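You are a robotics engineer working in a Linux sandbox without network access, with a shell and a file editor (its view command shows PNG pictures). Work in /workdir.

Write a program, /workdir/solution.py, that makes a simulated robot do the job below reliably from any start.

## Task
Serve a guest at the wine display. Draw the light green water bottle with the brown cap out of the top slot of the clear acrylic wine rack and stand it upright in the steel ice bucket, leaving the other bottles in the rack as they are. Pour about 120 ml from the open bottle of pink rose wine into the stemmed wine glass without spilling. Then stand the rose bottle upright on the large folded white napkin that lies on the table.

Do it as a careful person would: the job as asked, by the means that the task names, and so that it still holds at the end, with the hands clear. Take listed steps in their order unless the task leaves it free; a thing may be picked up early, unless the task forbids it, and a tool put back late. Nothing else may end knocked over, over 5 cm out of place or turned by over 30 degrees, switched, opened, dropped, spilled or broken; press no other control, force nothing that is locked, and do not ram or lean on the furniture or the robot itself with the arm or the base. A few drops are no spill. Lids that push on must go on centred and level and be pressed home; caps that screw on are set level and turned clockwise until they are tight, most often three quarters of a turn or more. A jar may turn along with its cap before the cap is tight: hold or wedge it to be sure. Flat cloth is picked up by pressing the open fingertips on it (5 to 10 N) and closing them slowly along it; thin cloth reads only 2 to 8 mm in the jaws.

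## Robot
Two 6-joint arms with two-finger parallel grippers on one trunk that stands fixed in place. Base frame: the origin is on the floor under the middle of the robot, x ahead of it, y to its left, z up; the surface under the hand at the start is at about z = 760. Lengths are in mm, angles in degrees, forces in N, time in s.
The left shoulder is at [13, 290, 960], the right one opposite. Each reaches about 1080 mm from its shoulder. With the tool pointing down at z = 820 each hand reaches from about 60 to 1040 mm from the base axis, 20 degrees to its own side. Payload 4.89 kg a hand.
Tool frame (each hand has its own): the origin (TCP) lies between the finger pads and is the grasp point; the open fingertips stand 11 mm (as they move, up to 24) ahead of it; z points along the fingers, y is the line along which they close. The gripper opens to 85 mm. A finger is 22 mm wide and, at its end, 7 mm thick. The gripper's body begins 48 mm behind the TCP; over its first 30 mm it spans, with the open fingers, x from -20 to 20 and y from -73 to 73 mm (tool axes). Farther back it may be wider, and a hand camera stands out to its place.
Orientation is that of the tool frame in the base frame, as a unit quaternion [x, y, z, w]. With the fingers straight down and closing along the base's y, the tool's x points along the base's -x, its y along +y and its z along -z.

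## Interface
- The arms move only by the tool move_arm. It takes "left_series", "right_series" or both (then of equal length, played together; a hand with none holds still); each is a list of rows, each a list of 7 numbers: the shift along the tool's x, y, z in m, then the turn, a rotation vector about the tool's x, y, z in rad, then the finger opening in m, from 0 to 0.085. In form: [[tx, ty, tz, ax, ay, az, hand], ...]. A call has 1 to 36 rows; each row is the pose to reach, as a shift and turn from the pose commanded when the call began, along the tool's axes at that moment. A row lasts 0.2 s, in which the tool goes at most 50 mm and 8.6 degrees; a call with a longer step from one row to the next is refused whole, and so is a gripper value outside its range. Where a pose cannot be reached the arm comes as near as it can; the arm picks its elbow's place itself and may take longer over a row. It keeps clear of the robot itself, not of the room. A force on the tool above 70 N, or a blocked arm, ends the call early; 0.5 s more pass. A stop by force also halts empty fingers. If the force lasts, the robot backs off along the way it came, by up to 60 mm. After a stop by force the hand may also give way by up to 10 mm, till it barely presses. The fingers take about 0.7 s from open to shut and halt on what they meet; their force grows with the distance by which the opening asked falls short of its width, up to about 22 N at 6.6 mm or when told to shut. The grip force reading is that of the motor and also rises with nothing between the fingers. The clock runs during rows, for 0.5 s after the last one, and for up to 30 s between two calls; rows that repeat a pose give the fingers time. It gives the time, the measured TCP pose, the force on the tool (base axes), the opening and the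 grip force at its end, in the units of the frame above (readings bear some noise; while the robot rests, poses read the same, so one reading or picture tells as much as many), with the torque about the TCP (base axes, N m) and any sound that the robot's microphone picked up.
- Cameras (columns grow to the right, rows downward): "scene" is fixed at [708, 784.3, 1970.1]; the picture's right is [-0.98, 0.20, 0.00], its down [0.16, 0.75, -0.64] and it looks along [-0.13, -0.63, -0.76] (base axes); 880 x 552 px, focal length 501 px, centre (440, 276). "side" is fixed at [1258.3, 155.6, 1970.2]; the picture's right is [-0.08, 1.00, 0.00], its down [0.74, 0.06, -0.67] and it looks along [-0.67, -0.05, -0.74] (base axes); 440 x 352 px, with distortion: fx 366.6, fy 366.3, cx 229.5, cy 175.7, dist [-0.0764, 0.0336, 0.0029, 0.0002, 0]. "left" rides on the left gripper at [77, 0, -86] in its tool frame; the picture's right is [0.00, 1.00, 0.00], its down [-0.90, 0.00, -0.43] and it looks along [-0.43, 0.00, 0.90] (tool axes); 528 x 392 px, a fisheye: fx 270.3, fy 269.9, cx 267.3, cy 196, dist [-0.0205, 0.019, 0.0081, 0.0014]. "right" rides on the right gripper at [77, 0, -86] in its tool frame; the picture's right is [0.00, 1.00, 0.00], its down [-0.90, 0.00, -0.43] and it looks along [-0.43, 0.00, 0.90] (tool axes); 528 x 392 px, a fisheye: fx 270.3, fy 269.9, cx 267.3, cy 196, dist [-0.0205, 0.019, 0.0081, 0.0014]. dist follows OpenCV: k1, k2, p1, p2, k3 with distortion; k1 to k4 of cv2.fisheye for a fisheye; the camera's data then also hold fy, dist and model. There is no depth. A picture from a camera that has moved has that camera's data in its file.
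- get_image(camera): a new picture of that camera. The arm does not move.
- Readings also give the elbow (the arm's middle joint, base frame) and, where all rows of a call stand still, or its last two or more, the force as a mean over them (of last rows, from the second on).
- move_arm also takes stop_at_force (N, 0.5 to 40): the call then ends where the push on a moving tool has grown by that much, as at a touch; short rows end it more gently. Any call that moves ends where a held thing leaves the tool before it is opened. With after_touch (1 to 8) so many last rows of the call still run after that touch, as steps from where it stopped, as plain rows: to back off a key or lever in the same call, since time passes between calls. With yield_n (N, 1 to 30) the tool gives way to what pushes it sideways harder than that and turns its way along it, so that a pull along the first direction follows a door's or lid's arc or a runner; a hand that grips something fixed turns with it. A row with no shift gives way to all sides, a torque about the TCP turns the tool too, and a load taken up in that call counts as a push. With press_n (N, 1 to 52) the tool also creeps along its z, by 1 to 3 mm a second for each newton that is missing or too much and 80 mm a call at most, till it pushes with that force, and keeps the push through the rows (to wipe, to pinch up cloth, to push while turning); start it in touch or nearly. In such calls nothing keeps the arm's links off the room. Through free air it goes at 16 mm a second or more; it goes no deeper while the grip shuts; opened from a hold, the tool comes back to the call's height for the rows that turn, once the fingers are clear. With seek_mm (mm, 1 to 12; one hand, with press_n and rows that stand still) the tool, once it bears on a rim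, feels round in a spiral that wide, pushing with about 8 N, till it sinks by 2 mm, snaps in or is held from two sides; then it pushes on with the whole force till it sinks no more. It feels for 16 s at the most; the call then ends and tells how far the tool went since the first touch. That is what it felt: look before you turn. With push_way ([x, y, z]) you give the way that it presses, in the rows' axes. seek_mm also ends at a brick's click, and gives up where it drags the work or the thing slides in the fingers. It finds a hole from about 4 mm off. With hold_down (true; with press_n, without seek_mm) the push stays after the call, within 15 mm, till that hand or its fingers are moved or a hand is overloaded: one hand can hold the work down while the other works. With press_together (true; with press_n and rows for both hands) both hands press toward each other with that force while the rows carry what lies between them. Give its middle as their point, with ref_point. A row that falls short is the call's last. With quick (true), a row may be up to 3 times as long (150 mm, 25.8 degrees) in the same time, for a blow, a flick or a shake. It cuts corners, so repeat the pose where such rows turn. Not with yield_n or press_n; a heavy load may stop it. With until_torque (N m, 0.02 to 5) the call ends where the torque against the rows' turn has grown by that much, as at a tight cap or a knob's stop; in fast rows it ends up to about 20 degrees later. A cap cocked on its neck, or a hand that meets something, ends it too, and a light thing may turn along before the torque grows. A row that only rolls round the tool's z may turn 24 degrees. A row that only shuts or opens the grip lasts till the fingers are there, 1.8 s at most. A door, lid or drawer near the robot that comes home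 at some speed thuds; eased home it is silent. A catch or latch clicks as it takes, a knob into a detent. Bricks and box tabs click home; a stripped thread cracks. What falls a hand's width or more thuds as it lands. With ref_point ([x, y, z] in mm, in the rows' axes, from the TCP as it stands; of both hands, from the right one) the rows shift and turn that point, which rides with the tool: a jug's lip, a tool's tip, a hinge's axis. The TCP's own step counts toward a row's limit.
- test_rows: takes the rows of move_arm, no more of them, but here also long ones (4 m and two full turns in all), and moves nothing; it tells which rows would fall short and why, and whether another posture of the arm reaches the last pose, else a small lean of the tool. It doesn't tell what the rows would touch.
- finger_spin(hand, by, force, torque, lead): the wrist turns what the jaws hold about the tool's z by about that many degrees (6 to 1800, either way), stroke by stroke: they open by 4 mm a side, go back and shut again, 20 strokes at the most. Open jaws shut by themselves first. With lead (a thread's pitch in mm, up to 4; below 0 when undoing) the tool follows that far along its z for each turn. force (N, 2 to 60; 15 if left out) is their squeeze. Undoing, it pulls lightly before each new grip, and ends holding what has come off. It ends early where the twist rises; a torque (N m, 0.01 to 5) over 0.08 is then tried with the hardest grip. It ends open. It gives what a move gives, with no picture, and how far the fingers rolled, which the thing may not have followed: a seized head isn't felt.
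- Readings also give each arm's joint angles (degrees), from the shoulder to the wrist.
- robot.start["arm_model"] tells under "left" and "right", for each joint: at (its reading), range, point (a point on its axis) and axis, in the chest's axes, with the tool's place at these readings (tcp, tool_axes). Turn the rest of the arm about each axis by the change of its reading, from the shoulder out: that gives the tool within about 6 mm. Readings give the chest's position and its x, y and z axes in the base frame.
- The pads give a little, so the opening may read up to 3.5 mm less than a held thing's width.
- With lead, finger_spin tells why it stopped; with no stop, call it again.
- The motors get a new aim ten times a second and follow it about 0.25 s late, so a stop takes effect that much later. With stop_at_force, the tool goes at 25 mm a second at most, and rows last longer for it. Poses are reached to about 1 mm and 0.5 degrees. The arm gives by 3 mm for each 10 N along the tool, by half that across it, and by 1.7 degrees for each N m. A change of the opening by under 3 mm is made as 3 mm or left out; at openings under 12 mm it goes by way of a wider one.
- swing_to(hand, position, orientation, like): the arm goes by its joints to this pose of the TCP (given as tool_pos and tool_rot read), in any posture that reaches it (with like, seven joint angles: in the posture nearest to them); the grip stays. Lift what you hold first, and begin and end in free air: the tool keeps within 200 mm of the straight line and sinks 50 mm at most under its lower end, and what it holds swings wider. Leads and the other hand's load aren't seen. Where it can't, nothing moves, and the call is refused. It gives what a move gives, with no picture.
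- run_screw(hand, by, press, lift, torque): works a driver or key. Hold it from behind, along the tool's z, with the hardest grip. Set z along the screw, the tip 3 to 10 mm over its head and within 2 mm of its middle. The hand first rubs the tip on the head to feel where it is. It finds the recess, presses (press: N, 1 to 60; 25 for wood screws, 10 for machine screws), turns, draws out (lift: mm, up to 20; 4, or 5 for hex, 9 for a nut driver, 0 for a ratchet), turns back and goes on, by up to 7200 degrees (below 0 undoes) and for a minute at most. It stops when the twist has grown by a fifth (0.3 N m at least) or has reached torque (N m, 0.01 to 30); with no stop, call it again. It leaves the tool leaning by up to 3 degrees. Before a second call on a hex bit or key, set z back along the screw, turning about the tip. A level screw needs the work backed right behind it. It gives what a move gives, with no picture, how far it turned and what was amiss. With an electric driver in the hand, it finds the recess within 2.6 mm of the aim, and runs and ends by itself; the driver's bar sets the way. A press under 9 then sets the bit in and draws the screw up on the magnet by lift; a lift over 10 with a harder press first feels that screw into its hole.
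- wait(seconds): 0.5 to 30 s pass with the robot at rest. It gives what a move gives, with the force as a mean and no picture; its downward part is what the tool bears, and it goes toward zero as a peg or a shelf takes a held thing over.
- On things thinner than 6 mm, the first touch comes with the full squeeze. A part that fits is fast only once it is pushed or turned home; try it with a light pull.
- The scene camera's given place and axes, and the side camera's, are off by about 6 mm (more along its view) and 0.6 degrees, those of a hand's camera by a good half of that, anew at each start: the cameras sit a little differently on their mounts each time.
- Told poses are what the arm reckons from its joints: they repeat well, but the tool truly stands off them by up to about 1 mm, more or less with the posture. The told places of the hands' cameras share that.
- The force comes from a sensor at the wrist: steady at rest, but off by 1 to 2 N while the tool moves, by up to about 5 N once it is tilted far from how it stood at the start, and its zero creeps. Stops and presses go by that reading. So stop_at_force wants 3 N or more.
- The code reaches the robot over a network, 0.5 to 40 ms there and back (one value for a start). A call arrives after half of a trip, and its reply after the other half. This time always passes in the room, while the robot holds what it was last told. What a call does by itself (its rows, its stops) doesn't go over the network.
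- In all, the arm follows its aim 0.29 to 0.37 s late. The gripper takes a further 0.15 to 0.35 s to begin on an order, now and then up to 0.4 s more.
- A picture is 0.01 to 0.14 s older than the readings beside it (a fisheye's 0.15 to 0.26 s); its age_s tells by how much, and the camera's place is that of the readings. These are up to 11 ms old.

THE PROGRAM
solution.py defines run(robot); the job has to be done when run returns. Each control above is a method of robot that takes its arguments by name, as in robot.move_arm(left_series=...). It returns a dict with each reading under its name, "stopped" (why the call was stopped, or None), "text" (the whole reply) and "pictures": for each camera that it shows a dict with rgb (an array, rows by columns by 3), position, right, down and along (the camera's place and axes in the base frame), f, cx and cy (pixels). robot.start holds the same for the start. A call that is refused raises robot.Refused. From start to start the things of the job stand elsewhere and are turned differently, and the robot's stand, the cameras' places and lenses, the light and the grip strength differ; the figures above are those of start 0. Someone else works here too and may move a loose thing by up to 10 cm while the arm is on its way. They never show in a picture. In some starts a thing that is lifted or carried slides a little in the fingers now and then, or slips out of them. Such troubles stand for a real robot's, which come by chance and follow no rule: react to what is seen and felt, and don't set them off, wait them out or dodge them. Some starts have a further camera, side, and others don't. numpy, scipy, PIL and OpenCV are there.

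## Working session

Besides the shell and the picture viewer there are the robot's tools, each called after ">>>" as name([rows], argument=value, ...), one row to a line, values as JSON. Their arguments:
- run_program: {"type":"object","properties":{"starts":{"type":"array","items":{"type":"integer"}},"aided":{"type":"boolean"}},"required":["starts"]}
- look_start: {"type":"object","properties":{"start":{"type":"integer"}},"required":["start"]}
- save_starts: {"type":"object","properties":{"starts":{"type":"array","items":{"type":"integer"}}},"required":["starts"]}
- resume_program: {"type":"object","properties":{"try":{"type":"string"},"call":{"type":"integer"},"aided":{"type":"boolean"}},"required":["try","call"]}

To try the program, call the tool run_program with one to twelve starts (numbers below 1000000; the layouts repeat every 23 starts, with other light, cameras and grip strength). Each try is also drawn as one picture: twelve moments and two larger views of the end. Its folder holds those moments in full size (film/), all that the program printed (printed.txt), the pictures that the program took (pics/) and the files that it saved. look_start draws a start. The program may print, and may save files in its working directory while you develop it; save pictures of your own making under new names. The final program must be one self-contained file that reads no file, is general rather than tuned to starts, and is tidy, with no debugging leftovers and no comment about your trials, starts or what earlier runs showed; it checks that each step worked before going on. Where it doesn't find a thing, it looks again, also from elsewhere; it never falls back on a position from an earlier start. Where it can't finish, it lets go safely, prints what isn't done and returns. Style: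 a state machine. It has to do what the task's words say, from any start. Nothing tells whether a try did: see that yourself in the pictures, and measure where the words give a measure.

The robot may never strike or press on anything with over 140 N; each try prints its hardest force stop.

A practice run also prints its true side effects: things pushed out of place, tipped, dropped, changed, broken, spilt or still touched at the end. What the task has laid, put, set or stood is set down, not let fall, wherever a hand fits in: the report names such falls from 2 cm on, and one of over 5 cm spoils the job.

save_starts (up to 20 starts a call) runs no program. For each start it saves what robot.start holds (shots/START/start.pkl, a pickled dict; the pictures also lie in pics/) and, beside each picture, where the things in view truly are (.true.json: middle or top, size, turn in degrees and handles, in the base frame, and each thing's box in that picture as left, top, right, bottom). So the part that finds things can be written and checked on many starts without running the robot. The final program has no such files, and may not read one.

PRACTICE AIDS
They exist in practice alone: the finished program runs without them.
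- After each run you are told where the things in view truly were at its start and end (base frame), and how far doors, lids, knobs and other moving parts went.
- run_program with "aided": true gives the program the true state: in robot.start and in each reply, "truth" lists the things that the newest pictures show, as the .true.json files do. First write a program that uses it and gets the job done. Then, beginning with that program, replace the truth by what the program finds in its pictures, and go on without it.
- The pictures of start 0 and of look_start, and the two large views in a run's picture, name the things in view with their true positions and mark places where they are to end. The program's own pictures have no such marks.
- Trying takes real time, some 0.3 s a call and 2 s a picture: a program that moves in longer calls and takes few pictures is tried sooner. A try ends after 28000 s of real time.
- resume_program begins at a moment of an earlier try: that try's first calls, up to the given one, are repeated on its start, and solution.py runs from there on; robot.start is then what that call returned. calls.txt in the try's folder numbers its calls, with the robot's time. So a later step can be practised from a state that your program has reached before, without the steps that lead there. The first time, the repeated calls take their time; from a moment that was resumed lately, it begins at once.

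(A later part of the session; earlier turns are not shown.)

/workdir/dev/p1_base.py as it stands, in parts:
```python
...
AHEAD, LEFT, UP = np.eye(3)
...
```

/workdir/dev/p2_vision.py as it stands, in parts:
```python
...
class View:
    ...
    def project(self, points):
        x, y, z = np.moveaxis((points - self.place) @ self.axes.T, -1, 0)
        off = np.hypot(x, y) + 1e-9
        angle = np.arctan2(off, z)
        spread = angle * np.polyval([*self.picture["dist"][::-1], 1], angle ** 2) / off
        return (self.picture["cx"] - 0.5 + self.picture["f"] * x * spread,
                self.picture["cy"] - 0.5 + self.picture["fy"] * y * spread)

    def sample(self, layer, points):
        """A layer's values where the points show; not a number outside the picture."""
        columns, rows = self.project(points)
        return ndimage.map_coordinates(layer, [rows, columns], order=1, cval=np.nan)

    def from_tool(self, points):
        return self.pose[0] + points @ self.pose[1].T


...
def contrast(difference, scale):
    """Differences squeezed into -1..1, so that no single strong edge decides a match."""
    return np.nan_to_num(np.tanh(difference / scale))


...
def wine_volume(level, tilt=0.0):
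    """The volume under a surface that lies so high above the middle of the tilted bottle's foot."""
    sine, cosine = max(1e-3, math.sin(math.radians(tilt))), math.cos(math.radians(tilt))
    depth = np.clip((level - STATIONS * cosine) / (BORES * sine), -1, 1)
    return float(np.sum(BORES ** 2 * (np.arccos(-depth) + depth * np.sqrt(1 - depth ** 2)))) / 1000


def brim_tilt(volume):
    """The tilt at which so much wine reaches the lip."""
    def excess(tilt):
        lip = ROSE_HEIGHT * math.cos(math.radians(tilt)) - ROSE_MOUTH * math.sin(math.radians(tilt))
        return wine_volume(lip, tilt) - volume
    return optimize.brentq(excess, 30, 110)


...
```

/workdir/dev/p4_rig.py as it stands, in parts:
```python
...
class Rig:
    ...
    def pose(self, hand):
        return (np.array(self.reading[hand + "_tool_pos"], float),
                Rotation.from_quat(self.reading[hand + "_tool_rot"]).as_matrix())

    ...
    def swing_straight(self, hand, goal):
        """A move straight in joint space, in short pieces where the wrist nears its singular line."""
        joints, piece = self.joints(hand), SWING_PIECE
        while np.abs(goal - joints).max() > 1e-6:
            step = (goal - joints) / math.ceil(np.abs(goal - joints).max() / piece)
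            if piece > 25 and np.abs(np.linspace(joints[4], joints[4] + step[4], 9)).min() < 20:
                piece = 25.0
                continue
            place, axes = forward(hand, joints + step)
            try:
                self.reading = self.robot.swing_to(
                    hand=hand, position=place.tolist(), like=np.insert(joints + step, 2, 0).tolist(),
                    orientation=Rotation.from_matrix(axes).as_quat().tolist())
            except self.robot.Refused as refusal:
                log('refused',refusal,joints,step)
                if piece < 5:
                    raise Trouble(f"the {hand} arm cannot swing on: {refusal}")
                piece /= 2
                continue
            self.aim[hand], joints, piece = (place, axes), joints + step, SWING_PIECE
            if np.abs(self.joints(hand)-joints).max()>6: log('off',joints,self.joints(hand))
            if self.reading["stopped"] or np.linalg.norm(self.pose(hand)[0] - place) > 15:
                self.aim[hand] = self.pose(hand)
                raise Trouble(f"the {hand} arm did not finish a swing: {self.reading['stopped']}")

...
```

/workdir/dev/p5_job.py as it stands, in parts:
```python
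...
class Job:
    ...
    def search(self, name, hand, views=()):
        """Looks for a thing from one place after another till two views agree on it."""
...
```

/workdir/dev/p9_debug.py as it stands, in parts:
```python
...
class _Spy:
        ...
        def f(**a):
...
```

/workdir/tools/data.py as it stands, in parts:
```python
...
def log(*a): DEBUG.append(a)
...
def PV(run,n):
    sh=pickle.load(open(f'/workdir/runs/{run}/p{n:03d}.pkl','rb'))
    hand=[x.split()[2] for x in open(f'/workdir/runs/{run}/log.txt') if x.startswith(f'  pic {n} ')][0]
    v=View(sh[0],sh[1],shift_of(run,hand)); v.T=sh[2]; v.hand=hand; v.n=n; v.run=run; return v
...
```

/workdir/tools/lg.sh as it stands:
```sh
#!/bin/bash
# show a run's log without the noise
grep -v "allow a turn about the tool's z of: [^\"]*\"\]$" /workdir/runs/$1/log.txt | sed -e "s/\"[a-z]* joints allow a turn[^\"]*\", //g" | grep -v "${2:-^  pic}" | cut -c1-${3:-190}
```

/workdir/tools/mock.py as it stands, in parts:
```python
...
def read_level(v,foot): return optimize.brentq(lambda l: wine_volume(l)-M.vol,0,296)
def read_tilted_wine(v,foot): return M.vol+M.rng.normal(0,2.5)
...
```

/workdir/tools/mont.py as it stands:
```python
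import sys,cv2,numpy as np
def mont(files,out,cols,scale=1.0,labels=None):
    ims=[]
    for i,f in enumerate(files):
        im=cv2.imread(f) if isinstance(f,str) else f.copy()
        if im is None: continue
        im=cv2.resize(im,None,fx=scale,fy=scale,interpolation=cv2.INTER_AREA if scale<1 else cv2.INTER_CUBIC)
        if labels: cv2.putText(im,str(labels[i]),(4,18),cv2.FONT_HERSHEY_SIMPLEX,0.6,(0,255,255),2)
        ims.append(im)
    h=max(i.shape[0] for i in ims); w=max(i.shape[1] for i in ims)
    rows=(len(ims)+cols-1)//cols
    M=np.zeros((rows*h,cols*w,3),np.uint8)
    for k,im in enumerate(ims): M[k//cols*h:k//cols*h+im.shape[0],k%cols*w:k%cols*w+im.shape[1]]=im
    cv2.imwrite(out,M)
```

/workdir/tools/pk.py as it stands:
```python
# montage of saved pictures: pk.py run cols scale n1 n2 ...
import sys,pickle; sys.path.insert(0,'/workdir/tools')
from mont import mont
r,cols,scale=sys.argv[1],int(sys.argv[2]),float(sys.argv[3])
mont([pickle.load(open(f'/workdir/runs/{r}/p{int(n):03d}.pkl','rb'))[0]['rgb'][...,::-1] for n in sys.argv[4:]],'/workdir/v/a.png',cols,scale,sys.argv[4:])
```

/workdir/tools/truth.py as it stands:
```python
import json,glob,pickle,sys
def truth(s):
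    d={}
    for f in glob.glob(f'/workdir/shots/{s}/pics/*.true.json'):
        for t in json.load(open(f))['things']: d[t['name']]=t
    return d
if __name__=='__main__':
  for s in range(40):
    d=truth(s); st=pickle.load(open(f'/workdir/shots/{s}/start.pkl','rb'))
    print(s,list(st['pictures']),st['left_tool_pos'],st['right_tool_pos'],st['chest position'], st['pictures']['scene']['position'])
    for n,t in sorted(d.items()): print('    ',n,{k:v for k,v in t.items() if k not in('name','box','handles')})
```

```bash
cd /workdir; tools/lg.sh 015_start12 '^  pic' 260 | tail -30; echo; tools/lg.sh 015_start1 'xxx' 150 | sed -n '/STATE grip_rose/,$p'
```

```text
  truth mineral water bottle [796.0, 47.0, 1203.0] 0 0.00 
  truth wine bucket [523.0, 177.0, 764.0] 0 0.00 
  truth rose wine bottle [233.0, 210.0, 908.0] 0 0.00 
  truth wine glass [504.0, -36.0, 862.0] 0 0.00 
  truth folded napkin [330.0, -195.0, 763.0] 0 0.00 
STATE survey 0.00
shift left [-2.53 -1.    6.4 ]
shift right [-1.87 -1.87  2.6 ]
anywhere glass 0.66 0.06 [499.  -37.5]
anywhere rose 0.68 0.13 [229.5 209. ]
anywhere tumbler 0.35 0.07 [ 524.  -360.5]
anywhere bucket 0.68 0.35 [515.  172.5]
anywhere napkin 0.93 0.57 [ 324. -196.]
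STATE reach_rose 2.80
choose (18.0, 'right', 55)
near rose 0.91 [230.25 207.5 ]
STATE grip_rose 24.00
foot 0.62 [ -0.2  -0.4 159. ]
level 0.86 160.00
tare [ 1.   1.4 -1.6] [ 0.78  1.24 -1.58] [ 0.17 -0.29 -0.09]
  HELD rose wine bottle right [22.9   0.61  3.99] tilt 0 23 44.60
take right 74.80 44.70 [ 0.8  1.5 -1. ] [ 0.85  1.45 -1.39] [ 0.13 -0.3   0.05]
STATE lift_rose 45.60
weigh [  0.1   1.7 -13. ] [ -0.03   1.65 -12.88] [ 0.24 -0.31 -0.24]

STATE grip_rose 22.10
  pic 17 right
foot 0.79 [  2.    2.2 184.4]
  pic 20 right
level 0.46 184.25
tare [ 2.4 -0.2  5.7] [ 2.61 -0.17  5.75] [-0.34  0.71  0.22]
  HELD rose wine bottle right [23.9  -0.49 -1.81] tilt 0 22 42.40
take right 75.10 34.70 [ 3.4 -3.4  6.6] [ 3.34 -3.09  6.45] [-0.35  0.73  0.32]
STATE lift_rose 43.40
  HELD rose wine bottle right [ 3.5   0.39 -3.34] tilt 0 24 45.40
weigh [ 3.6  0.2 -6.4] [ 3.66 -0.06 -6.55] [-0.31  0.6   0.23]
  HELD rose wine bottle right [-3.4   0.23 -2.79] tilt 0 26 51.00
STATE carry_to_glass 51.00
pour plan 42.89 12 -1
watch 203
  pic 31 left
near glass 0.68 [574.    57.75]
  pic 32 right
level 0.33 154.25
slide 154.25 184.25
STATE pour 57.70
V0 184.25 654.20 79.71
shot a 0.11 61.30
  pic 35 right
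shot a 45.14 66.00
  pic 38 right
shot a 59.81 69.20
  pic 41 right
shot a 67.81 71.90
  pic 44 right
shot b 79.67 73.80
  pic 46 right
goal 84.59
shot b 81.72 75.40
  pic 48 right
shot b 82.47 77.40
  pic 50 right
shot b 83.49 79.40
  pic 52 right
shot b 84.47 81.30
  pic 54 right
shot c 84.47 83.80
  pic 56 right
shot c 84.47 86.30
  pic 58 right
shot c 84.47 88.90
  pic 60 right
shot c 84.47 91.40
  pic 62 right
shot d 68.15 95.30
  pic 65 right
shot d 60.00 98.60
  pic 68 right
shot d 45.13 102.20
  pic 71 right
shot d 0.08 107.90
  pic 74 right
  pic 75 left
wall 511.51
```

```bash
cd /workdir; for s in 1 2 3 4 5 7 8 9 10 13 14; do echo "== $s"; grep -E "^(V0|goal|level|slide|foot|pour plan)|HELD" runs/015_start$s/log.txt | cut -c1-120; done
```

```text
== 1
foot 0.79 [  2.    2.2 184.4]
level 0.46 184.25
  HELD rose wine bottle right [23.9  -0.49 -1.81] tilt 0 22 42.40
  HELD rose wine bottle right [ 3.5   0.39 -3.34] tilt 0 24 45.40
  HELD rose wine bottle right [-3.4   0.23 -2.79] tilt 0 26 51.00
pour plan 42.89 12 -1
level 0.33 154.25
slide 154.25 184.25
V0 184.25 654.20 79.71
goal 84.59
== 2
foot 0.58 [  1.3    4.1  186.87]
level 0.72 186.75
  HELD rose wine bottle right [23.7  -0.05 -0.51] tilt 0 22 43.60
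pour plan 42.98 30 -1
level 0.85 186.75
slide 186.75 186.75
V0 186.75 661.59 79.39
goal 84.42
== 3
foot 0.95 [ -0.4    0.6  194.27]
level 0.94 195.50
  HELD rose wine bottle right [23.5  -0.06  1.08] tilt 0 17 35.40
pour plan 43.40 156 1
  HELD rose wine bottle right [17.   -0.14 -0.91] tilt 1 23 45.70
level 0.93 188.50
slide 188.50 195.50
V0 195.50 693.51 77.72
goal 83.63
== 4
foot 0.67 [  1.7    0.8  151.73]
level 0.60 150.00
  HELD rose wine bottle right [24.   -0.23  0.94] tilt 0 21 40.80
pour plan 43.40 66 1
level 0.55 151.25
slide 151.25 150.00
V0 150.00 526.69 83.37
goal 87.45
== 5
foot 0.92 [  1.1    0.6  197.87]
level 0.93 198.25
  HELD rose wine bottle right [24.   -0.19  1.93] tilt 0 36 76.60
pour plan 32.68 72 1
level 0.48 198.50
slide 198.50 198.25
V0 198.25 703.48 77.05
goal 83.37
== 7
foot 0.68 [ -0.6  -0.7 172. ]
level 0.61 172.25
  HELD rose wine bottle right [23.2   0.71  1.39] tilt 0 18 37.70
pour plan 43.40 126 1
level 0.38 171.25
slide 171.25 172.25
V0 172.25 609.85 81.25
goal 85.62
  HELD rose wine bottle right [11.8  -0.09  0.98] tilt 1 68 100.10
== 8
foot 0.49 [  1.3   -1.7  173.87]
level 0.75 177.50
  HELD rose wine bottle right [23.79 -0.22  5.26] tilt 1 23 44.50
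pour plan 43.01 54 1
level 0.41 178.00
slide 178.00 177.50
V0 177.50 628.33 80.67
goal 85.20
== 9
foot 0.67 [ -0.4    0.2  161.73]
level 0.69 162.25
  HELD rose wine bottle right [23.2  -0.21  0.83] tilt 0 22 43.00
pour plan 42.77 18 -1
level 0.50 161.75
slide 161.75 162.25
V0 162.25 572.89 82.24
goal 86.44
== 10
foot 0.52 [  0.9   -0.2  192.13]
level 0.46 204.25
  HELD rose wine bottle right [23.69 -1.18  0.97] tilt 1 22 45.10
pour plan 43.37 18 -1
  HELD rose wine bottle right [17.5  -0.98  0.53] tilt 0 28 56.20
level 0.51 186.00
slide 186.00 204.25
V0 204.25 721.48 75.58
  HELD rose wine bottle right [14.95  0.08  0.88] tilt 45 36 66.20
goal 82.88
== 13
foot 0.89 [ -0.7    1.1  195.13]
level 0.73 196.00
  HELD rose wine bottle right [23.2   0.16  0.44] tilt 0 17 37.10
pour plan 43.34 138 1
level 0.86 195.75
slide 195.75 196.00
V0 196.00 695.19 77.61
goal 83.58
== 14
foot 0.61 [  0.5    1.8  168.53]
level 0.80 168.00
  HELD rose wine bottle right [22.9   0.05  0.12] tilt 0 21 42.80
pour plan 43.28 60 1
level 0.47 167.75
slide 167.75 168.00
V0 168.00 593.22 81.71
goal 85.99
  HELD rose wine bottle right [18.28  0.35 -0.55] tilt 60 67 96.40
```

```bash
cd /workdir; ls runs/015_start12; tail -8 runs/015_start12/calls.txt | cut -c1-300; cat runs/015_start12/printed.txt | tail -20; tail -4 runs/015_start12/log.txt | cut -c1-600
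```

```text
calls.txt
film
film.png
log.txt
p003.pkl
p004.pkl
p015.pkl
p018.pkl
p021.pkl
pics
printed.txt
solution.py
20 40.0 s move_arm
21 40.0 s get_image
22 42.5 s wait
23 44.6 s move_arm
24 45.6 s wait
25 47.1 s move_arm
26 49.6 s wait
27 50.8 s move_arm
Traceback (most recent call last):
  File "solution.py", line 1361, in run
    _run(_Spy(robot)); log('wall',_time.time()-_T0)
    ~~~~^^^^^^^^^^^^^
  File "solution.py", line 1312, in run
    log('STATE',st.__name__,rig.reading['clock']); st=st()
                                                      ~~^^
  File "solution.py", line 1085, in lift_rose
    rig.move(hand, at(rig.aim[hand][0], CARRY_HEIGHT), step=25)
    ~~~~~~~~^^^^^^^^^^^^^^^^^^^^^^^^^^^^^^^^^^^^^^^^^^^^^^^^^^^
  File "solution.py", line 696, in move
    raise Trouble(f"the {hand} arm was stopped: {stopped}")
<run_path>.Trouble: the right arm was stopped: out of reach
STATE lift_rose 45.60
  text 25 ["right joints allow a turn about the tool's z of: [170.0, -170.0]"]
weigh [  0.1   1.7 -13. ] [ -0.03   1.65 -12.88] [ 0.24 -0.31 -0.24]
  text 27 ['right hand out of reach, approached as far as the arm can: row 3 (row 3: the arm would meet the other arm; short by 4.0 mm and 0.0 degrees)', "right joints allow a turn about the tool's z of: [170.0, -170.0]"]
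```

```bash
cd /workdir; python3 tools/pk.py 015_start1 4 0.9 20 32 35 38 41 44 46 54 62 65 71 74
```

```text
(no output)
```

View /workdir/v/a.png

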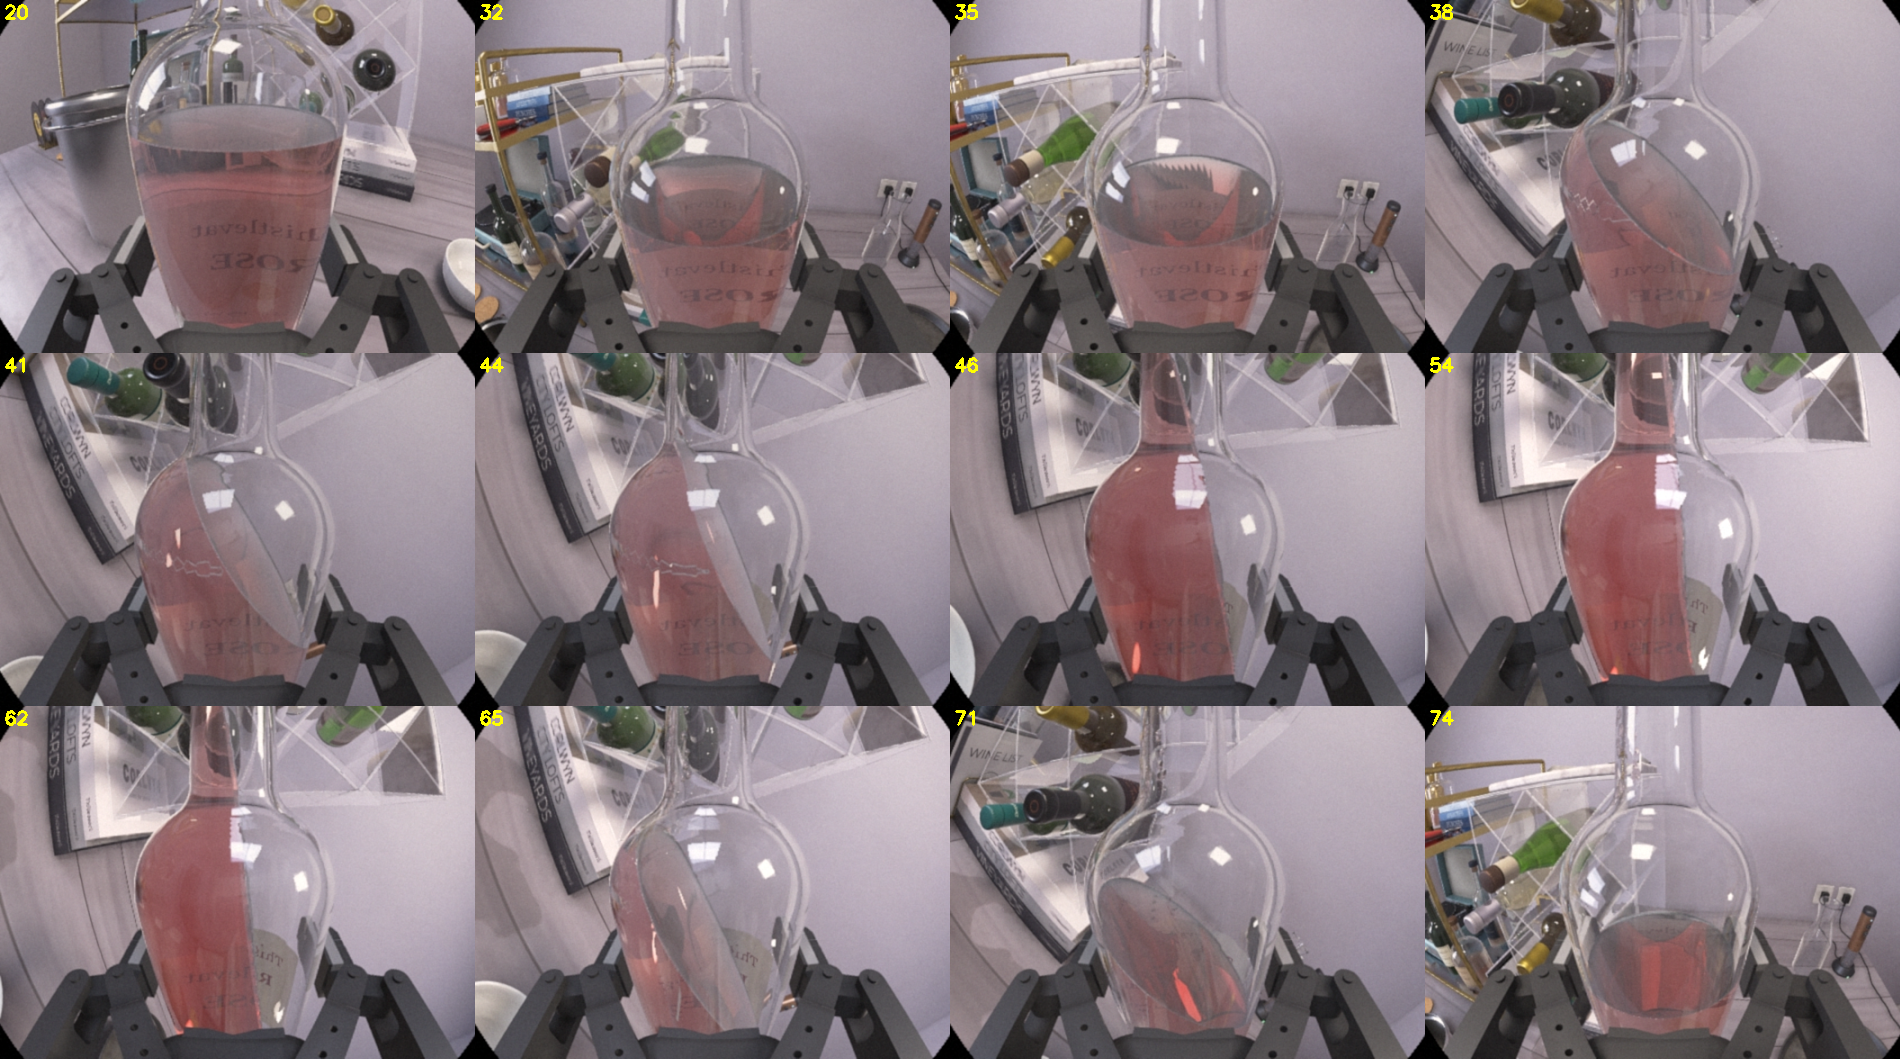

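```bash
cd /workdir; cat > /tmp/a1.py <<'E'
exec(open('/workdir/tools/data.py').read())
TRUE={1:121,2:133,3:137,4:136,5:124,7:115,8:141,9:113,10:128,13:115,14:131}
def shots15(s):
    out=[];tag=None
    for x in open(f'/workdir/runs/015_start{s}/log.txt'):
        if x.startswith('shot'): tag=x.split()
        elif x.startswith('  pic') and tag: out.append((tag[1],float(tag[2]),float(tag[3]),int(x.split()[1]))); tag=None
    return out
def truefoot(v):
    c=v.pose[1].T@(np.array(v.T['rose wine bottle'])-v.pose[0]); return c-148*AHEAD
E
cat > /tmp/a2.py <<'E'
exec(open('/tmp/a1.py').read())
for s in TRUE:
    run=f'015_start{s}'; L=open(f'/workdir/runs/{run}/log.txt').read()
    V0=float(re.search(r'V0 \S+ (\S+)',L)[1]); goal=float(re.search(r'goal (\S+)',L)[1])
    sh=shots15(s); tmax=max(t for g,t,c,n in sh if g=='c')
    a=[];d=[]
    for g,t,c,n in sh:
        if g in 'ad':
            v=PV(run,n); f=truefoot(v)
            if t<5: l=read_level(v,v.from_tool(f)); x=wine_volume(l) if l else np.nan
            else: x=read_tilted_wine(v,f) or np.nan
            (a if g=='a' else d).append(x)
    d=d[::-1]
    print(s,'true',TRUE[s],'V0',V0,'goal',goal,'tmax',tmax,'delta %.2f'%(tmax-brim_tilt(V0-TRUE[s])),'a',np.array(a),'diff',np.array(a)-d-TRUE[s], 'foot',truefoot(v))
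E
python3 /tmp/a2.py
```

```text
1 true 121 V0 654.2 goal 84.59 tmax 84.47 delta 1.25 a [652.4   nan 653.1 655.6] diff [ 1.   nan 10.4 11.8] foot [-151.6   -0.4   -3.5]
2 true 133 V0 661.59 goal 84.42 tmax 84.27 delta 0.94 a [661.6 665.1 665.9 672.9] diff [ 3.8  5.5  2.  10.6] foot [-124.7   -0.3   -0.1]
3 true 137 V0 693.51 goal 83.63 tmax 83.8 delta 1.15 a [690.1 689.8 688.5 692.4] diff [ 2.4  8.9 10.6 14.2] foot [-133.1    0.6   -0.7]
4 true 136 V0 526.69 goal 87.45 tmax 87.27 delta 0.87 a [528.5   nan 519.8 526.1] diff [ nan  nan  nan 13.2] foot [-125.1   -0.     1.1]
5 true 124 V0 703.48 goal 83.37 tmax 83.18 delta 1.11 a [700.2   nan 705.9 711. ] diff [3.3 nan 1.8 5.6] foot [-124.6    0.2    2.4]
7 true 115 V0 609.85 goal 85.62 tmax 85.46 delta 1.36 a [587.7 607.5 608.1 609. ] diff [-4.1  6.6  1.2 10.5] foot [-135.7   -0.     1.1]
8 true 141 V0 628.33 goal 85.2 tmax 85.26 delta 0.98 a [620.9 617.7 621.3 623.7] diff [10.5  nan 16.3 20.3] foot [-124.6    0.     5.7]
9 true 113 V0 572.89 goal 86.44 tmax 86.19 delta 1.30 a [567.3 566.3 565.5 569.9] diff [ 7.1  nan -4.9  3.9] foot [-124.4   -0.5    1.4]
10 true 128 V0 721.48 goal 82.88 tmax 82.85 delta 1.15 a [718.8   nan   nan   nan] diff [nan nan nan nan] foot [-133.6   -1.1   -0.3]
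13 true 115 V0 695.19 goal 83.58 tmax 83.44 delta 1.38 a [690.1   nan 694.  694.2] diff [ 0.4  nan  6.1 -0.6] foot [-124.1    0.4    0.3]
14 true 131 V0 593.22 goal 85.99 tmax 85.89 delta 1.05 a [591.4 588.9 593.6 593.1] diff [ 9.4  nan 13.7  8.9] foot [-130.5    0.4   -0.3]
```

```bash
cd /workdir; cat > /tmp/a3.py <<'E'
exec(open('/tmp/a1.py').read())
# mean picture in the bottle's own frame (plane through the axis, facing the camera)
acc=[];accr=[]
ss=np.arange(255,150,-0.25); yy=np.arange(-50,50.1,0.25)
for s in TRUE:
    run=f'015_start{s}'
    for g,t,c,n in shots15(s):
        v=PV(run,n); f=truefoot(v)
        if abs(f[0]+124.5)>2 or f[2]>3: continue
        P=np.stack(np.broadcast_arrays(ss[:,None],yy[None,:],0),-1)+f
        L=v.sample(v.light,v.from_tool(P)); R=v.sample(v.red,v.from_tool(P))
        gy,gx=np.gradient(L); acc.append(np.tanh(np.hypot(gx,gy)/0.05))
        if t>75: accr.append(R if v.pose[1][2,1]>0 else R[:,::-1])
A=np.nanmean(acc,0); B=np.nanmean(accr,0)
im=np.hstack([np.nan_to_num(A)*255,np.clip(np.nan_to_num(B)*300+60,0,255)]).astype(np.uint8)
im=cv2.cvtColor(cv2.resize(im,None,fx=2,fy=2),cv2.COLOR_GRAY2BGR)
for z in range(160,255,10): cv2.putText(im,str(z),(0,int((255-z)*8)+4),0,0.4,(0,255,255))
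cv2.imwrite('/workdir/v/a.png',im); print(len(acc))
v=PV('015_start1',54); print(v.picture['right'],v.picture['position'],v.pose)
E
python3 /tmp/a3.py 2>&1 | tail -8
```

```text
/tmp/a3.py:14: RuntimeWarning: Mean of empty slice
  A=np.nanmean(acc,0); B=np.nanmean(accr,0)
119
[ 0.  -0.1  1. ] [ 528.8 -141.  1004. ] (array([ 629. , -197.9,  997.2]), array([[-0.2,  0. ,  1. ],
       [ 1. , -0.1,  0.2],
       [ 0.1,  1. ,  0. ]]))
```

View /workdir/v/a.png

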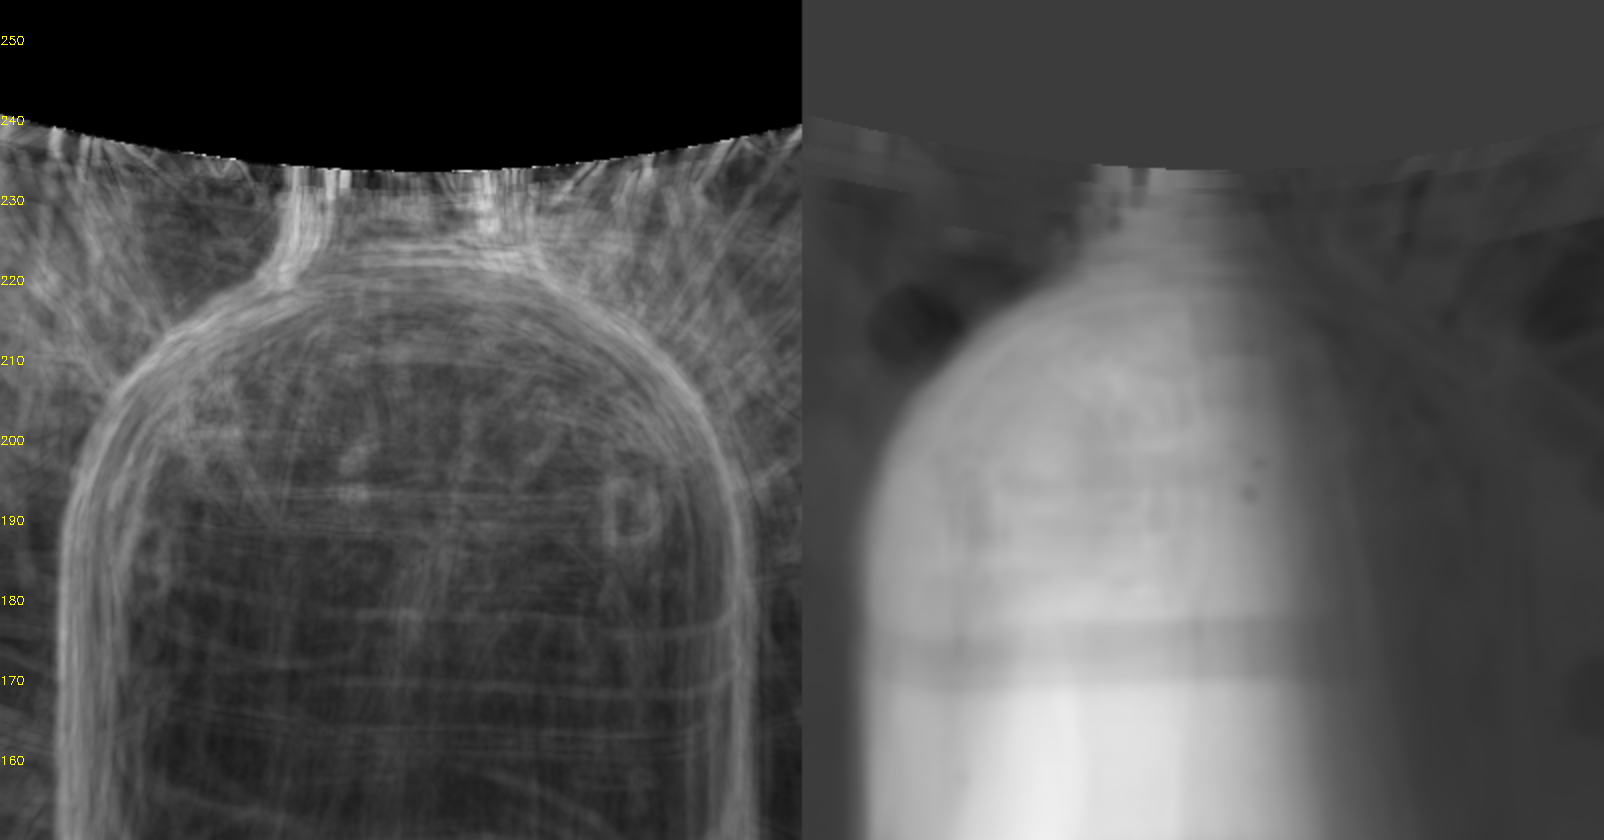

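```bash
cd /workdir; cat > /tmp/a4.py <<'E'
exec(open('/tmp/a1.py').read())
from scipy import interpolate
PROF=((180,187,195,200,205,210,215,220,225,230,240),(38,38,36.6,35.1,33.2,29.6,25.3,18.1,15,14.3,14.3))
def shoulder_match(view,feet,inset=1.2,d=0.7,sc=0.05):
    dense=np.arange(180,240,0.25); rad=ndimage.gaussian_filter1d(np.interp(dense,*PROF),5,mode='nearest')
    arc=np.cumsum(np.hypot(np.gradient(dense),np.gradient(rad)))
    pick=np.searchsorted(arc,np.arange(14,58,1.5)); s,r,slope=dense[pick],rad[pick],np.gradient(rad,dense)[pick]
    cam=view.pose[1].T@(view.place-view.pose[0])-feet   # (n,3)
    far=-cam[:,2:3]
    cos=np.clip((r-slope*(s-cam[:,0:1]))/far,-0.9,0.9); sin=np.sqrt(1-cos**2)
    total=0
    for side in (1,-1):
        out=np.stack([0*cos,side*sin,-cos],-1)
        normal=(out-slope[:,None]*AHEAD)/np.hypot(1,slope)[:,None]
        line=feet[:,None]+s[:,None]*AHEAD+out*r[:,None]
        tangent=np.gradient(line,axis=1); tangent/=np.linalg.norm(tangent,axis=-1,keepdims=True)
        for depth in (0.3,1.5,2.7):
            p=line-normal*depth
            across,along=(np.abs(view.sample(view.light,view.from_tool(p+d*w))-view.sample(view.light,view.from_tool(p-d*w))) for w in (normal,tangent))
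            total=total+(contrast(across,sc)-contrast(along,sc)).mean(1)/6
    return total
def find_slide(v,**k):
    xs=np.arange(-120,-175,-0.5); feet=np.outer(xs,AHEAD)
    m=np.max([shoulder_match(v,feet+(0,0,dz),**k) for dz in (-3,0,3)],0); m=ndimage.gaussian_filter1d(m,1.5); i=np.argmax(m)
    return xs[i],m[i],m[np.abs(xs-xs[i])>6].max()
if __name__=='__main__':
  for s in TRUE:
    run=f'015_start{s}'; R=[]
    for g,t,c,n in shots15(s):
        if g=='c' or g=='b' and len(R)>5: continue
        v=PV(run,n); f=truefoot(v); x,m,m2=find_slide(v,sc=0.08); R.append('%+5.1f(%.2f/%.2f)'%(x-f[0],m,m2))
    print('%2d'%s,' '.join(R))
E
python3 /tmp/a4.py 2>&1 | tail -12
```

```text
 1  -5.3(0.45/0.25)  -3.3(0.38/0.20)  -4.5(0.31/0.19)  -1.0(0.30/0.23)  -4.4(0.25/0.18)  -4.8(0.25/0.19)  -3.8(0.35/0.19)  -4.3(0.39/0.21)  -4.0(0.44/0.21)  -4.4(0.45/0.22)
 2  -3.9(0.32/0.17)  -4.3(0.27/0.21)  -2.7(0.33/0.18)  -2.1(0.29/0.19)  -2.3(0.32/0.22)  -2.3(0.32/0.22)  -2.5(0.26/0.17)  -2.2(0.29/0.16)  -3.3(0.30/0.17)  -3.3(0.32/0.16)
 3  -1.4(0.38/0.25)  -2.3(0.30/0.17)  -4.9(0.31/0.15)  -5.7(0.30/0.20)  -2.9(0.29/0.20)  -3.2(0.31/0.19)  -3.4(0.30/0.16)  -1.9(0.32/0.19)  -3.9(0.32/0.21)  -1.4(0.37/0.30)
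 4  -3.8(0.26/0.15)  -2.1(0.31/0.20)  -3.7(0.20/0.10)  -1.7(0.17/0.14)  -2.8(0.22/0.15)  -3.7(0.22/0.16)  -2.2(0.20/0.14)  -4.2(0.19/0.12)  -4.4(0.31/0.21)  -3.4(0.30/0.15)
 5  -2.7(0.33/0.14)  -2.6(0.27/0.19)  -1.9(0.27/0.16)  -2.0(0.25/0.17)  -1.6(0.28/0.17)  -1.8(0.25/0.17)  -1.6(0.26/0.14)  -1.6(0.28/0.14)  -3.8(0.33/0.22)  -1.4(0.32/0.15)
 7  -3.2(0.40/0.20)  -1.9(0.31/0.19)  -2.1(0.29/0.13)  -1.6(0.30/0.16)  -1.2(0.39/0.19)  -1.1(0.40/0.21)  -2.0(0.30/0.14)  -1.4(0.32/0.18)  -2.1(0.30/0.19)  -2.8(0.37/0.21)
 8  -5.9(0.34/0.15)  -5.9(0.23/0.19)  -4.8(0.23/0.15)  -5.1(0.23/0.18)  -3.0(0.28/0.20)  -5.9(0.27/0.16)  -3.5(0.26/0.18)  -4.5(0.29/0.18)  -5.1(0.30/0.23)  -5.9(0.35/0.15)
 9  -1.8(0.41/0.21)  -1.3(0.40/0.18)  -2.0(0.32/0.20)  -2.1(0.30/0.19)  -2.7(0.34/0.18)  -2.9(0.34/0.18)  -1.2(0.35/0.16)  -2.5(0.37/0.19)  -1.7(0.39/0.20)  -3.1(0.42/0.20)
10  -3.1(0.28/0.13)  -3.7(0.34/0.14)  -2.8(0.35/0.12)  -3.9(0.33/0.15)  -2.8(0.29/0.19)  -2.8(0.27/0.20)  -2.8(0.29/0.15)  -3.4(0.37/0.16)  -3.5(0.32/0.16)  -4.4(0.35/0.22)
13  -3.5(0.35/0.16)  -3.3(0.38/0.18)  -2.1(0.26/0.17)  -2.5(0.25/0.18)  -2.3(0.28/0.16)  -1.8(0.27/0.18)  -2.3(0.25/0.15)  -1.7(0.26/0.16)  -3.2(0.34/0.21)  -3.4(0.38/0.21)
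14  -1.5(0.34/0.15)  -0.7(0.33/0.23)  -0.7(0.27/0.16)  -1.2(0.27/0.17)  -1.4(0.25/0.17)  -0.9(0.22/0.14)  -0.2(0.28/0.17)  -1.2(0.35/0.19)  -2.2(0.38/0.21)  -1.0(0.35/0.16)
```

```bash
cd /workdir; cat > /tmp/a5.py <<'E'
exec(open('/tmp/a1.py').read())
def prep(v,blur=0.8):
    L=cv2.GaussianBlur(v.light,(0,0),blur); v.gy,v.gx=np.gradient(L); return v
def profile(p):
    # straight wall, a superelliptic shoulder
    return p
def match_pts(view,feet,s,r,slope,width=14,sc=0.015):
    cam=view.pose[1].T@(view.place-view.pose[0])-feet
    cos=np.clip((r-slope*(s-cam[:,0:1]))/-cam[:,2:3],-0.9,0.9); sin=np.sqrt(1-cos**2)
    res=[]
    for side in (1,-1):
        line=view.from_tool(feet[:,None]+np.stack([s+0*cos,side*sin*r,-cos*r],-1))
        c,rw=view.project(line); tc,tr=np.gradient(c,axis=1),np.gradient(rw,axis=1); n=np.hypot(tc,tr)
        gx,gy=view.sample(view.gx,line),view.sample(view.gy,line)
        along=np.abs(gx*tc+gy*tr)/n; across=np.abs(gx*tr-gy*tc)/n
        res.append(contrast(np.maximum(across-3*along,0),sc))
    return np.mean(res,0)
def curve(S,R,inset=0):
    dense=np.arange(175,245,0.25); rad=ndimage.gaussian_filter1d(np.interp(dense,S,R),5,mode='nearest')
    arc=np.cumsum(np.hypot(np.gradient(dense),np.gradient(rad))); sl=np.gradient(rad,dense)
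    pick=np.searchsorted(arc,np.arange(10,70,1.0)); s,r,sl=dense[pick],rad[pick],sl[pick]
    h=np.hypot(1,sl); return s+inset*sl/h,r-inset/h,sl
S=(180,187,195,200,205,210,215,220,225,230,240);R=(38,38,36.6,35.1,33.2,29.6,25.3,18.1,15,14.3,14.3)
VS=[]
for s in TRUE:
    run=f'015_start{s}'
    for i,(g,t,c,n) in enumerate(shots15(s)):
        if g=='c' or g=='b' and i>5: continue
        v=prep(PV(run,n)); v.f=truefoot(v); v.t=t; v.s=s; VS.append(v)
if __name__=='__main__':
    ins=np.arange(-4,9,0.25)
    ims=[]
    for sel in (lambda v:v.f[0]>-127,lambda v:-140<v.f[0]<-127,lambda v:v.f[0]<-140):
        M=np.array([np.mean([match_pts(v,v.f[None],*curve(S,R,i))[0] for v in VS if sel(v)],0) for i in ins]); ims.append(M)
    im=cv2.resize((np.hstack(ims)*300).clip(0,255).astype(np.uint8),None,fx=9,fy=9,interpolation=0); im=cv2.cvtColor(im,cv2.COLOR_GRAY2BGR)
    for k,i in enumerate(ins):
        if i%1==0: cv2.putText(im,str(int(i)),(0,k*9+8),0,0.4,(0,255,255))
    s=curve(S,R)[0]
    for k in range(0,60,5): cv2.putText(im,str(int(s[k])),(k*9,im.shape[0]-4),0,0.4,(0,255,255))
    cv2.imwrite('/workdir/v/a.png',im)
E
python3 /tmp/a5.py 2>&1 | tail -12
```

```text
(no output)
```

View /workdir/v/a.png

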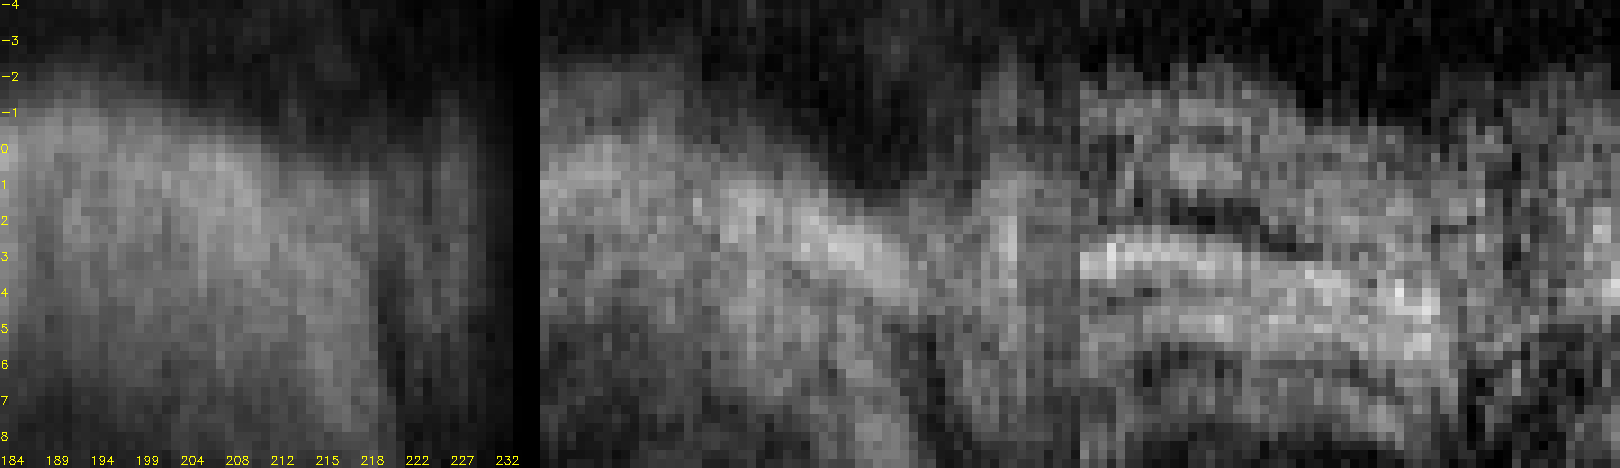

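```bash
cd /workdir; cat > /tmp/a6.py <<'E'
exec(open('/tmp/a5.py').read().replace("__name__=='__main__'","0"))
S=(180,188,195,200,205,210,214,218,222,226,240);R=(38.5,38.5,37.4,35.5,33.0,28.9,24.6,19.5,15.8,14.6,14.3)
xs=np.arange(-118,-175,-0.5); feet=np.outer(xs,AHEAD)
ins=(-4,-3,-2,-1,0,1,2,3,4)
for sc in (0.006,0.015):
  D=[]
  for v in VS:
    D.append(np.array([[match_pts(v,feet+(0,0,dz),*curve(S,R,i),sc=sc) for i in ins] for dz in (-3,0,3)]))
  D=np.array(D)  # view,dz,inset,x,point
  for name,w in (('in',(0,0,0,0,0,1,1,1,0)),('step',(-1,-1,-1,0,0,1,1,1,0)),('half',(-.5,-.5,-.5,0,0,1,1,1,0)),('step2',(0,-1,-1,0,0,1,1,0,0))):
    for sl in (slice(4,44),slice(10,40),slice(4,58)):
      for dzs in (slice(0,3),slice(1,2)):
        M=np.einsum('vdixp,i->vdxp',D[...,sl],np.array(w)/sum(x for x in w if x>0)).mean(-1)[:,dzs].max(1); M=ndimage.gaussian_filter1d(M,2,axis=1)
        e=np.array([xs[np.argmax(m)]-v.f[0] for m,v in zip(M,VS)]); pk=M.max(1); sec=np.array([m[np.abs(xs-xs[np.argmax(m)])>8].max() for m in M])
        print(sc,name,sl.start,sl.stop,dzs.start,'bias %.1f sd %.2f max %.1f peak min %.2f mean %.2f  second max %.2f margin min %.2f'%(e.mean(),e.std(),np.abs(e-e.mean()).max(),pk.min(),pk.mean(),sec.max(),(pk-sec).min()))
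E
python3 /tmp/a6.py 2>&1 | tail -50
```

```text
0.006 in 4 44 0 bias -0.7 sd 2.01 max 6.3 peak min 0.38 mean 0.54  second max 0.44 margin min 0.04
0.006 in 4 44 1 bias -0.7 sd 1.87 max 6.8 peak min 0.35 mean 0.52  second max 0.42 margin min 0.04
0.006 in 10 40 0 bias -0.7 sd 1.76 max 5.7 peak min 0.39 mean 0.57  second max 0.44 margin min 0.06
0.006 in 10 40 1 bias -0.7 sd 1.87 max 5.7 peak min 0.36 mean 0.55  second max 0.42 margin min 0.05
0.006 in 4 58 0 bias -0.8 sd 1.80 max 6.1 peak min 0.29 mean 0.48  second max 0.39 margin min 0.01
0.006 in 4 58 1 bias -0.9 sd 1.78 max 6.6 peak min 0.28 mean 0.47  second max 0.36 margin min 0.02
0.006 step 4 44 0 bias 0.1 sd 1.49 max 3.5 peak min 0.23 mean 0.42  second max 0.28 margin min 0.04
0.006 step 4 44 1 bias 0.0 sd 1.46 max 4.5 peak min 0.18 mean 0.40  second max 0.28 margin min 0.02
0.006 step 10 40 0 bias -0.1 sd 1.57 max 4.5 peak min 0.24 mean 0.45  second max 0.26 margin min 0.08
0.006 step 10 40 1 bias 0.0 sd 1.47 max 4.5 peak min 0.19 mean 0.42  second max 0.21 margin min 0.07
0.006 step 4 58 0 bias -0.1 sd 1.42 max 3.4 peak min 0.20 mean 0.37  second max 0.22 margin min 0.04
0.006 step 4 58 1 bias -0.1 sd 1.41 max 4.4 peak min 0.15 mean 0.35  second max 0.23 margin min 0.03
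0.006 half 4 44 0 bias -0.2 sd 1.67 max 6.3 peak min 0.33 mean 0.48  second max 0.35 margin min 0.07
0.006 half 4 44 1 bias -0.2 sd 1.50 max 4.3 peak min 0.28 mean 0.46  second max 0.32 margin min 0.08
0.006 half 10 40 0 bias -0.3 sd 1.51 max 4.0 peak min 0.33 mean 0.51  second max 0.35 margin min 0.12
0.006 half 10 40 1 bias -0.2 sd 1.57 max 5.2 peak min 0.30 mean 0.48  second max 0.25 margin min 0.14
0.006 half 4 58 0 bias -0.3 sd 1.42 max 3.4 peak min 0.25 mean 0.42  second max 0.30 margin min 0.06
0.006 half 4 58 1 bias -0.3 sd 1.42 max 4.1 peak min 0.21 mean 0.41  second max 0.29 margin min 0.05
0.006 step2 4 44 0 bias -0.1 sd 1.59 max 4.0 peak min 0.21 mean 0.44  second max 0.28 margin min 0.04
0.006 step2 4 44 1 bias -0.2 sd 1.52 max 4.2 peak min 0.14 mean 0.41  second max 0.27 margin min 0.02
0.006 step2 10 40 0 bias -0.2 sd 1.56 max 4.3 peak min 0.22 mean 0.47  second max 0.26 margin min 0.09
0.006 step2 10 40 1 bias -0.1 sd 1.54 max 4.3 peak min 0.14 mean 0.43  second max 0.22 margin min 0.07
0.006 step2 4 58 0 bias -0.3 sd 1.45 max 3.2 peak min 0.18 mean 0.39  second max 0.25 margin min 0.03
0.006 step2 4 58 1 bias -0.3 sd 1.46 max 4.1 peak min 0.14 mean 0.36  second max 0.26 margin min 0.02
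0.015 in 4 44 0 bias -0.5 sd 1.86 max 6.5 peak min 0.32 mean 0.47  second max 0.38 margin min 0.05
0.015 in 4 44 1 bias -0.5 sd 1.92 max 6.9 peak min 0.28 mean 0.45  second max 0.35 margin min 0.05
0.015 in 10 40 0 bias -0.5 sd 1.79 max 5.9 peak min 0.33 mean 0.49  second max 0.39 margin min 0.07
0.015 in 10 40 1 bias -0.5 sd 1.86 max 6.4 peak min 0.29 mean 0.47  second max 0.35 margin min 0.09
0.015 in 4 58 0 bias -0.6 sd 1.68 max 6.3 peak min 0.24 mean 0.41  second max 0.31 margin min 0.02
0.015 in 4 58 1 bias -0.6 sd 1.77 max 6.8 peak min 0.21 mean 0.40  second max 0.29 margin min 0.03
0.015 step 4 44 0 bias 0.2 sd 1.55 max 3.6 peak min 0.19 mean 0.38  second max 0.24 margin min 0.05
0.015 step 4 44 1 bias 0.2 sd 1.50 max 5.1 peak min 0.15 mean 0.35  second max 0.23 margin min 0.03
0.015 step 10 40 0 bias 0.0 sd 1.58 max 4.2 peak min 0.20 mean 0.40  second max 0.24 margin min 0.08
0.015 step 10 40 1 bias 0.1 sd 1.48 max 5.0 peak min 0.16 mean 0.37  second max 0.19 margin min 0.07
0.015 step 4 58 0 bias -0.1 sd 1.42 max 3.4 peak min 0.17 mean 0.33  second max 0.21 margin min 0.04
0.015 step 4 58 1 bias 0.0 sd 1.44 max 4.4 peak min 0.12 mean 0.31  second max 0.21 margin min 0.03
0.015 half 4 44 0 bias -0.1 sd 1.74 max 6.3 peak min 0.27 mean 0.42  second max 0.31 margin min 0.05
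0.015 half 4 44 1 bias -0.1 sd 1.54 max 4.8 peak min 0.22 mean 0.40  second max 0.25 margin min 0.09
0.015 half 10 40 0 bias -0.2 sd 1.53 max 4.4 peak min 0.27 mean 0.44  second max 0.31 margin min 0.09
0.015 half 10 40 1 bias -0.1 sd 1.52 max 4.9 peak min 0.25 mean 0.42  second max 0.25 margin min 0.11
0.015 half 4 58 0 bias -0.2 sd 1.44 max 3.2 peak min 0.20 mean 0.37  second max 0.23 margin min 0.07
0.015 half 4 58 1 bias -0.2 sd 1.44 max 4.2 peak min 0.17 mean 0.35  second max 0.23 margin min 0.05
0.015 step2 4 44 0 bias -0.0 sd 1.64 max 4.4 peak min 0.17 mean 0.40  second max 0.26 margin min 0.04
0.015 step2 4 44 1 bias -0.2 sd 1.58 max 4.7 peak min 0.13 mean 0.36  second max 0.25 margin min 0.02
0.015 step2 10 40 0 bias -0.1 sd 1.58 max 4.8 peak min 0.19 mean 0.42  second max 0.24 margin min 0.09
0.015 step2 10 40 1 bias -0.1 sd 1.56 max 4.8 peak min 0.13 mean 0.38  second max 0.21 margin min 0.07
0.015 step2 4 58 0 bias -0.2 sd 1.50 max 3.7 peak min 0.16 mean 0.35  second max 0.22 margin min 0.04
0.015 step2 4 58 1 bias -0.2 sd 1.56 max 4.7 peak min 0.12 mean 0.32  second max 0.21 margin min 0.03
```

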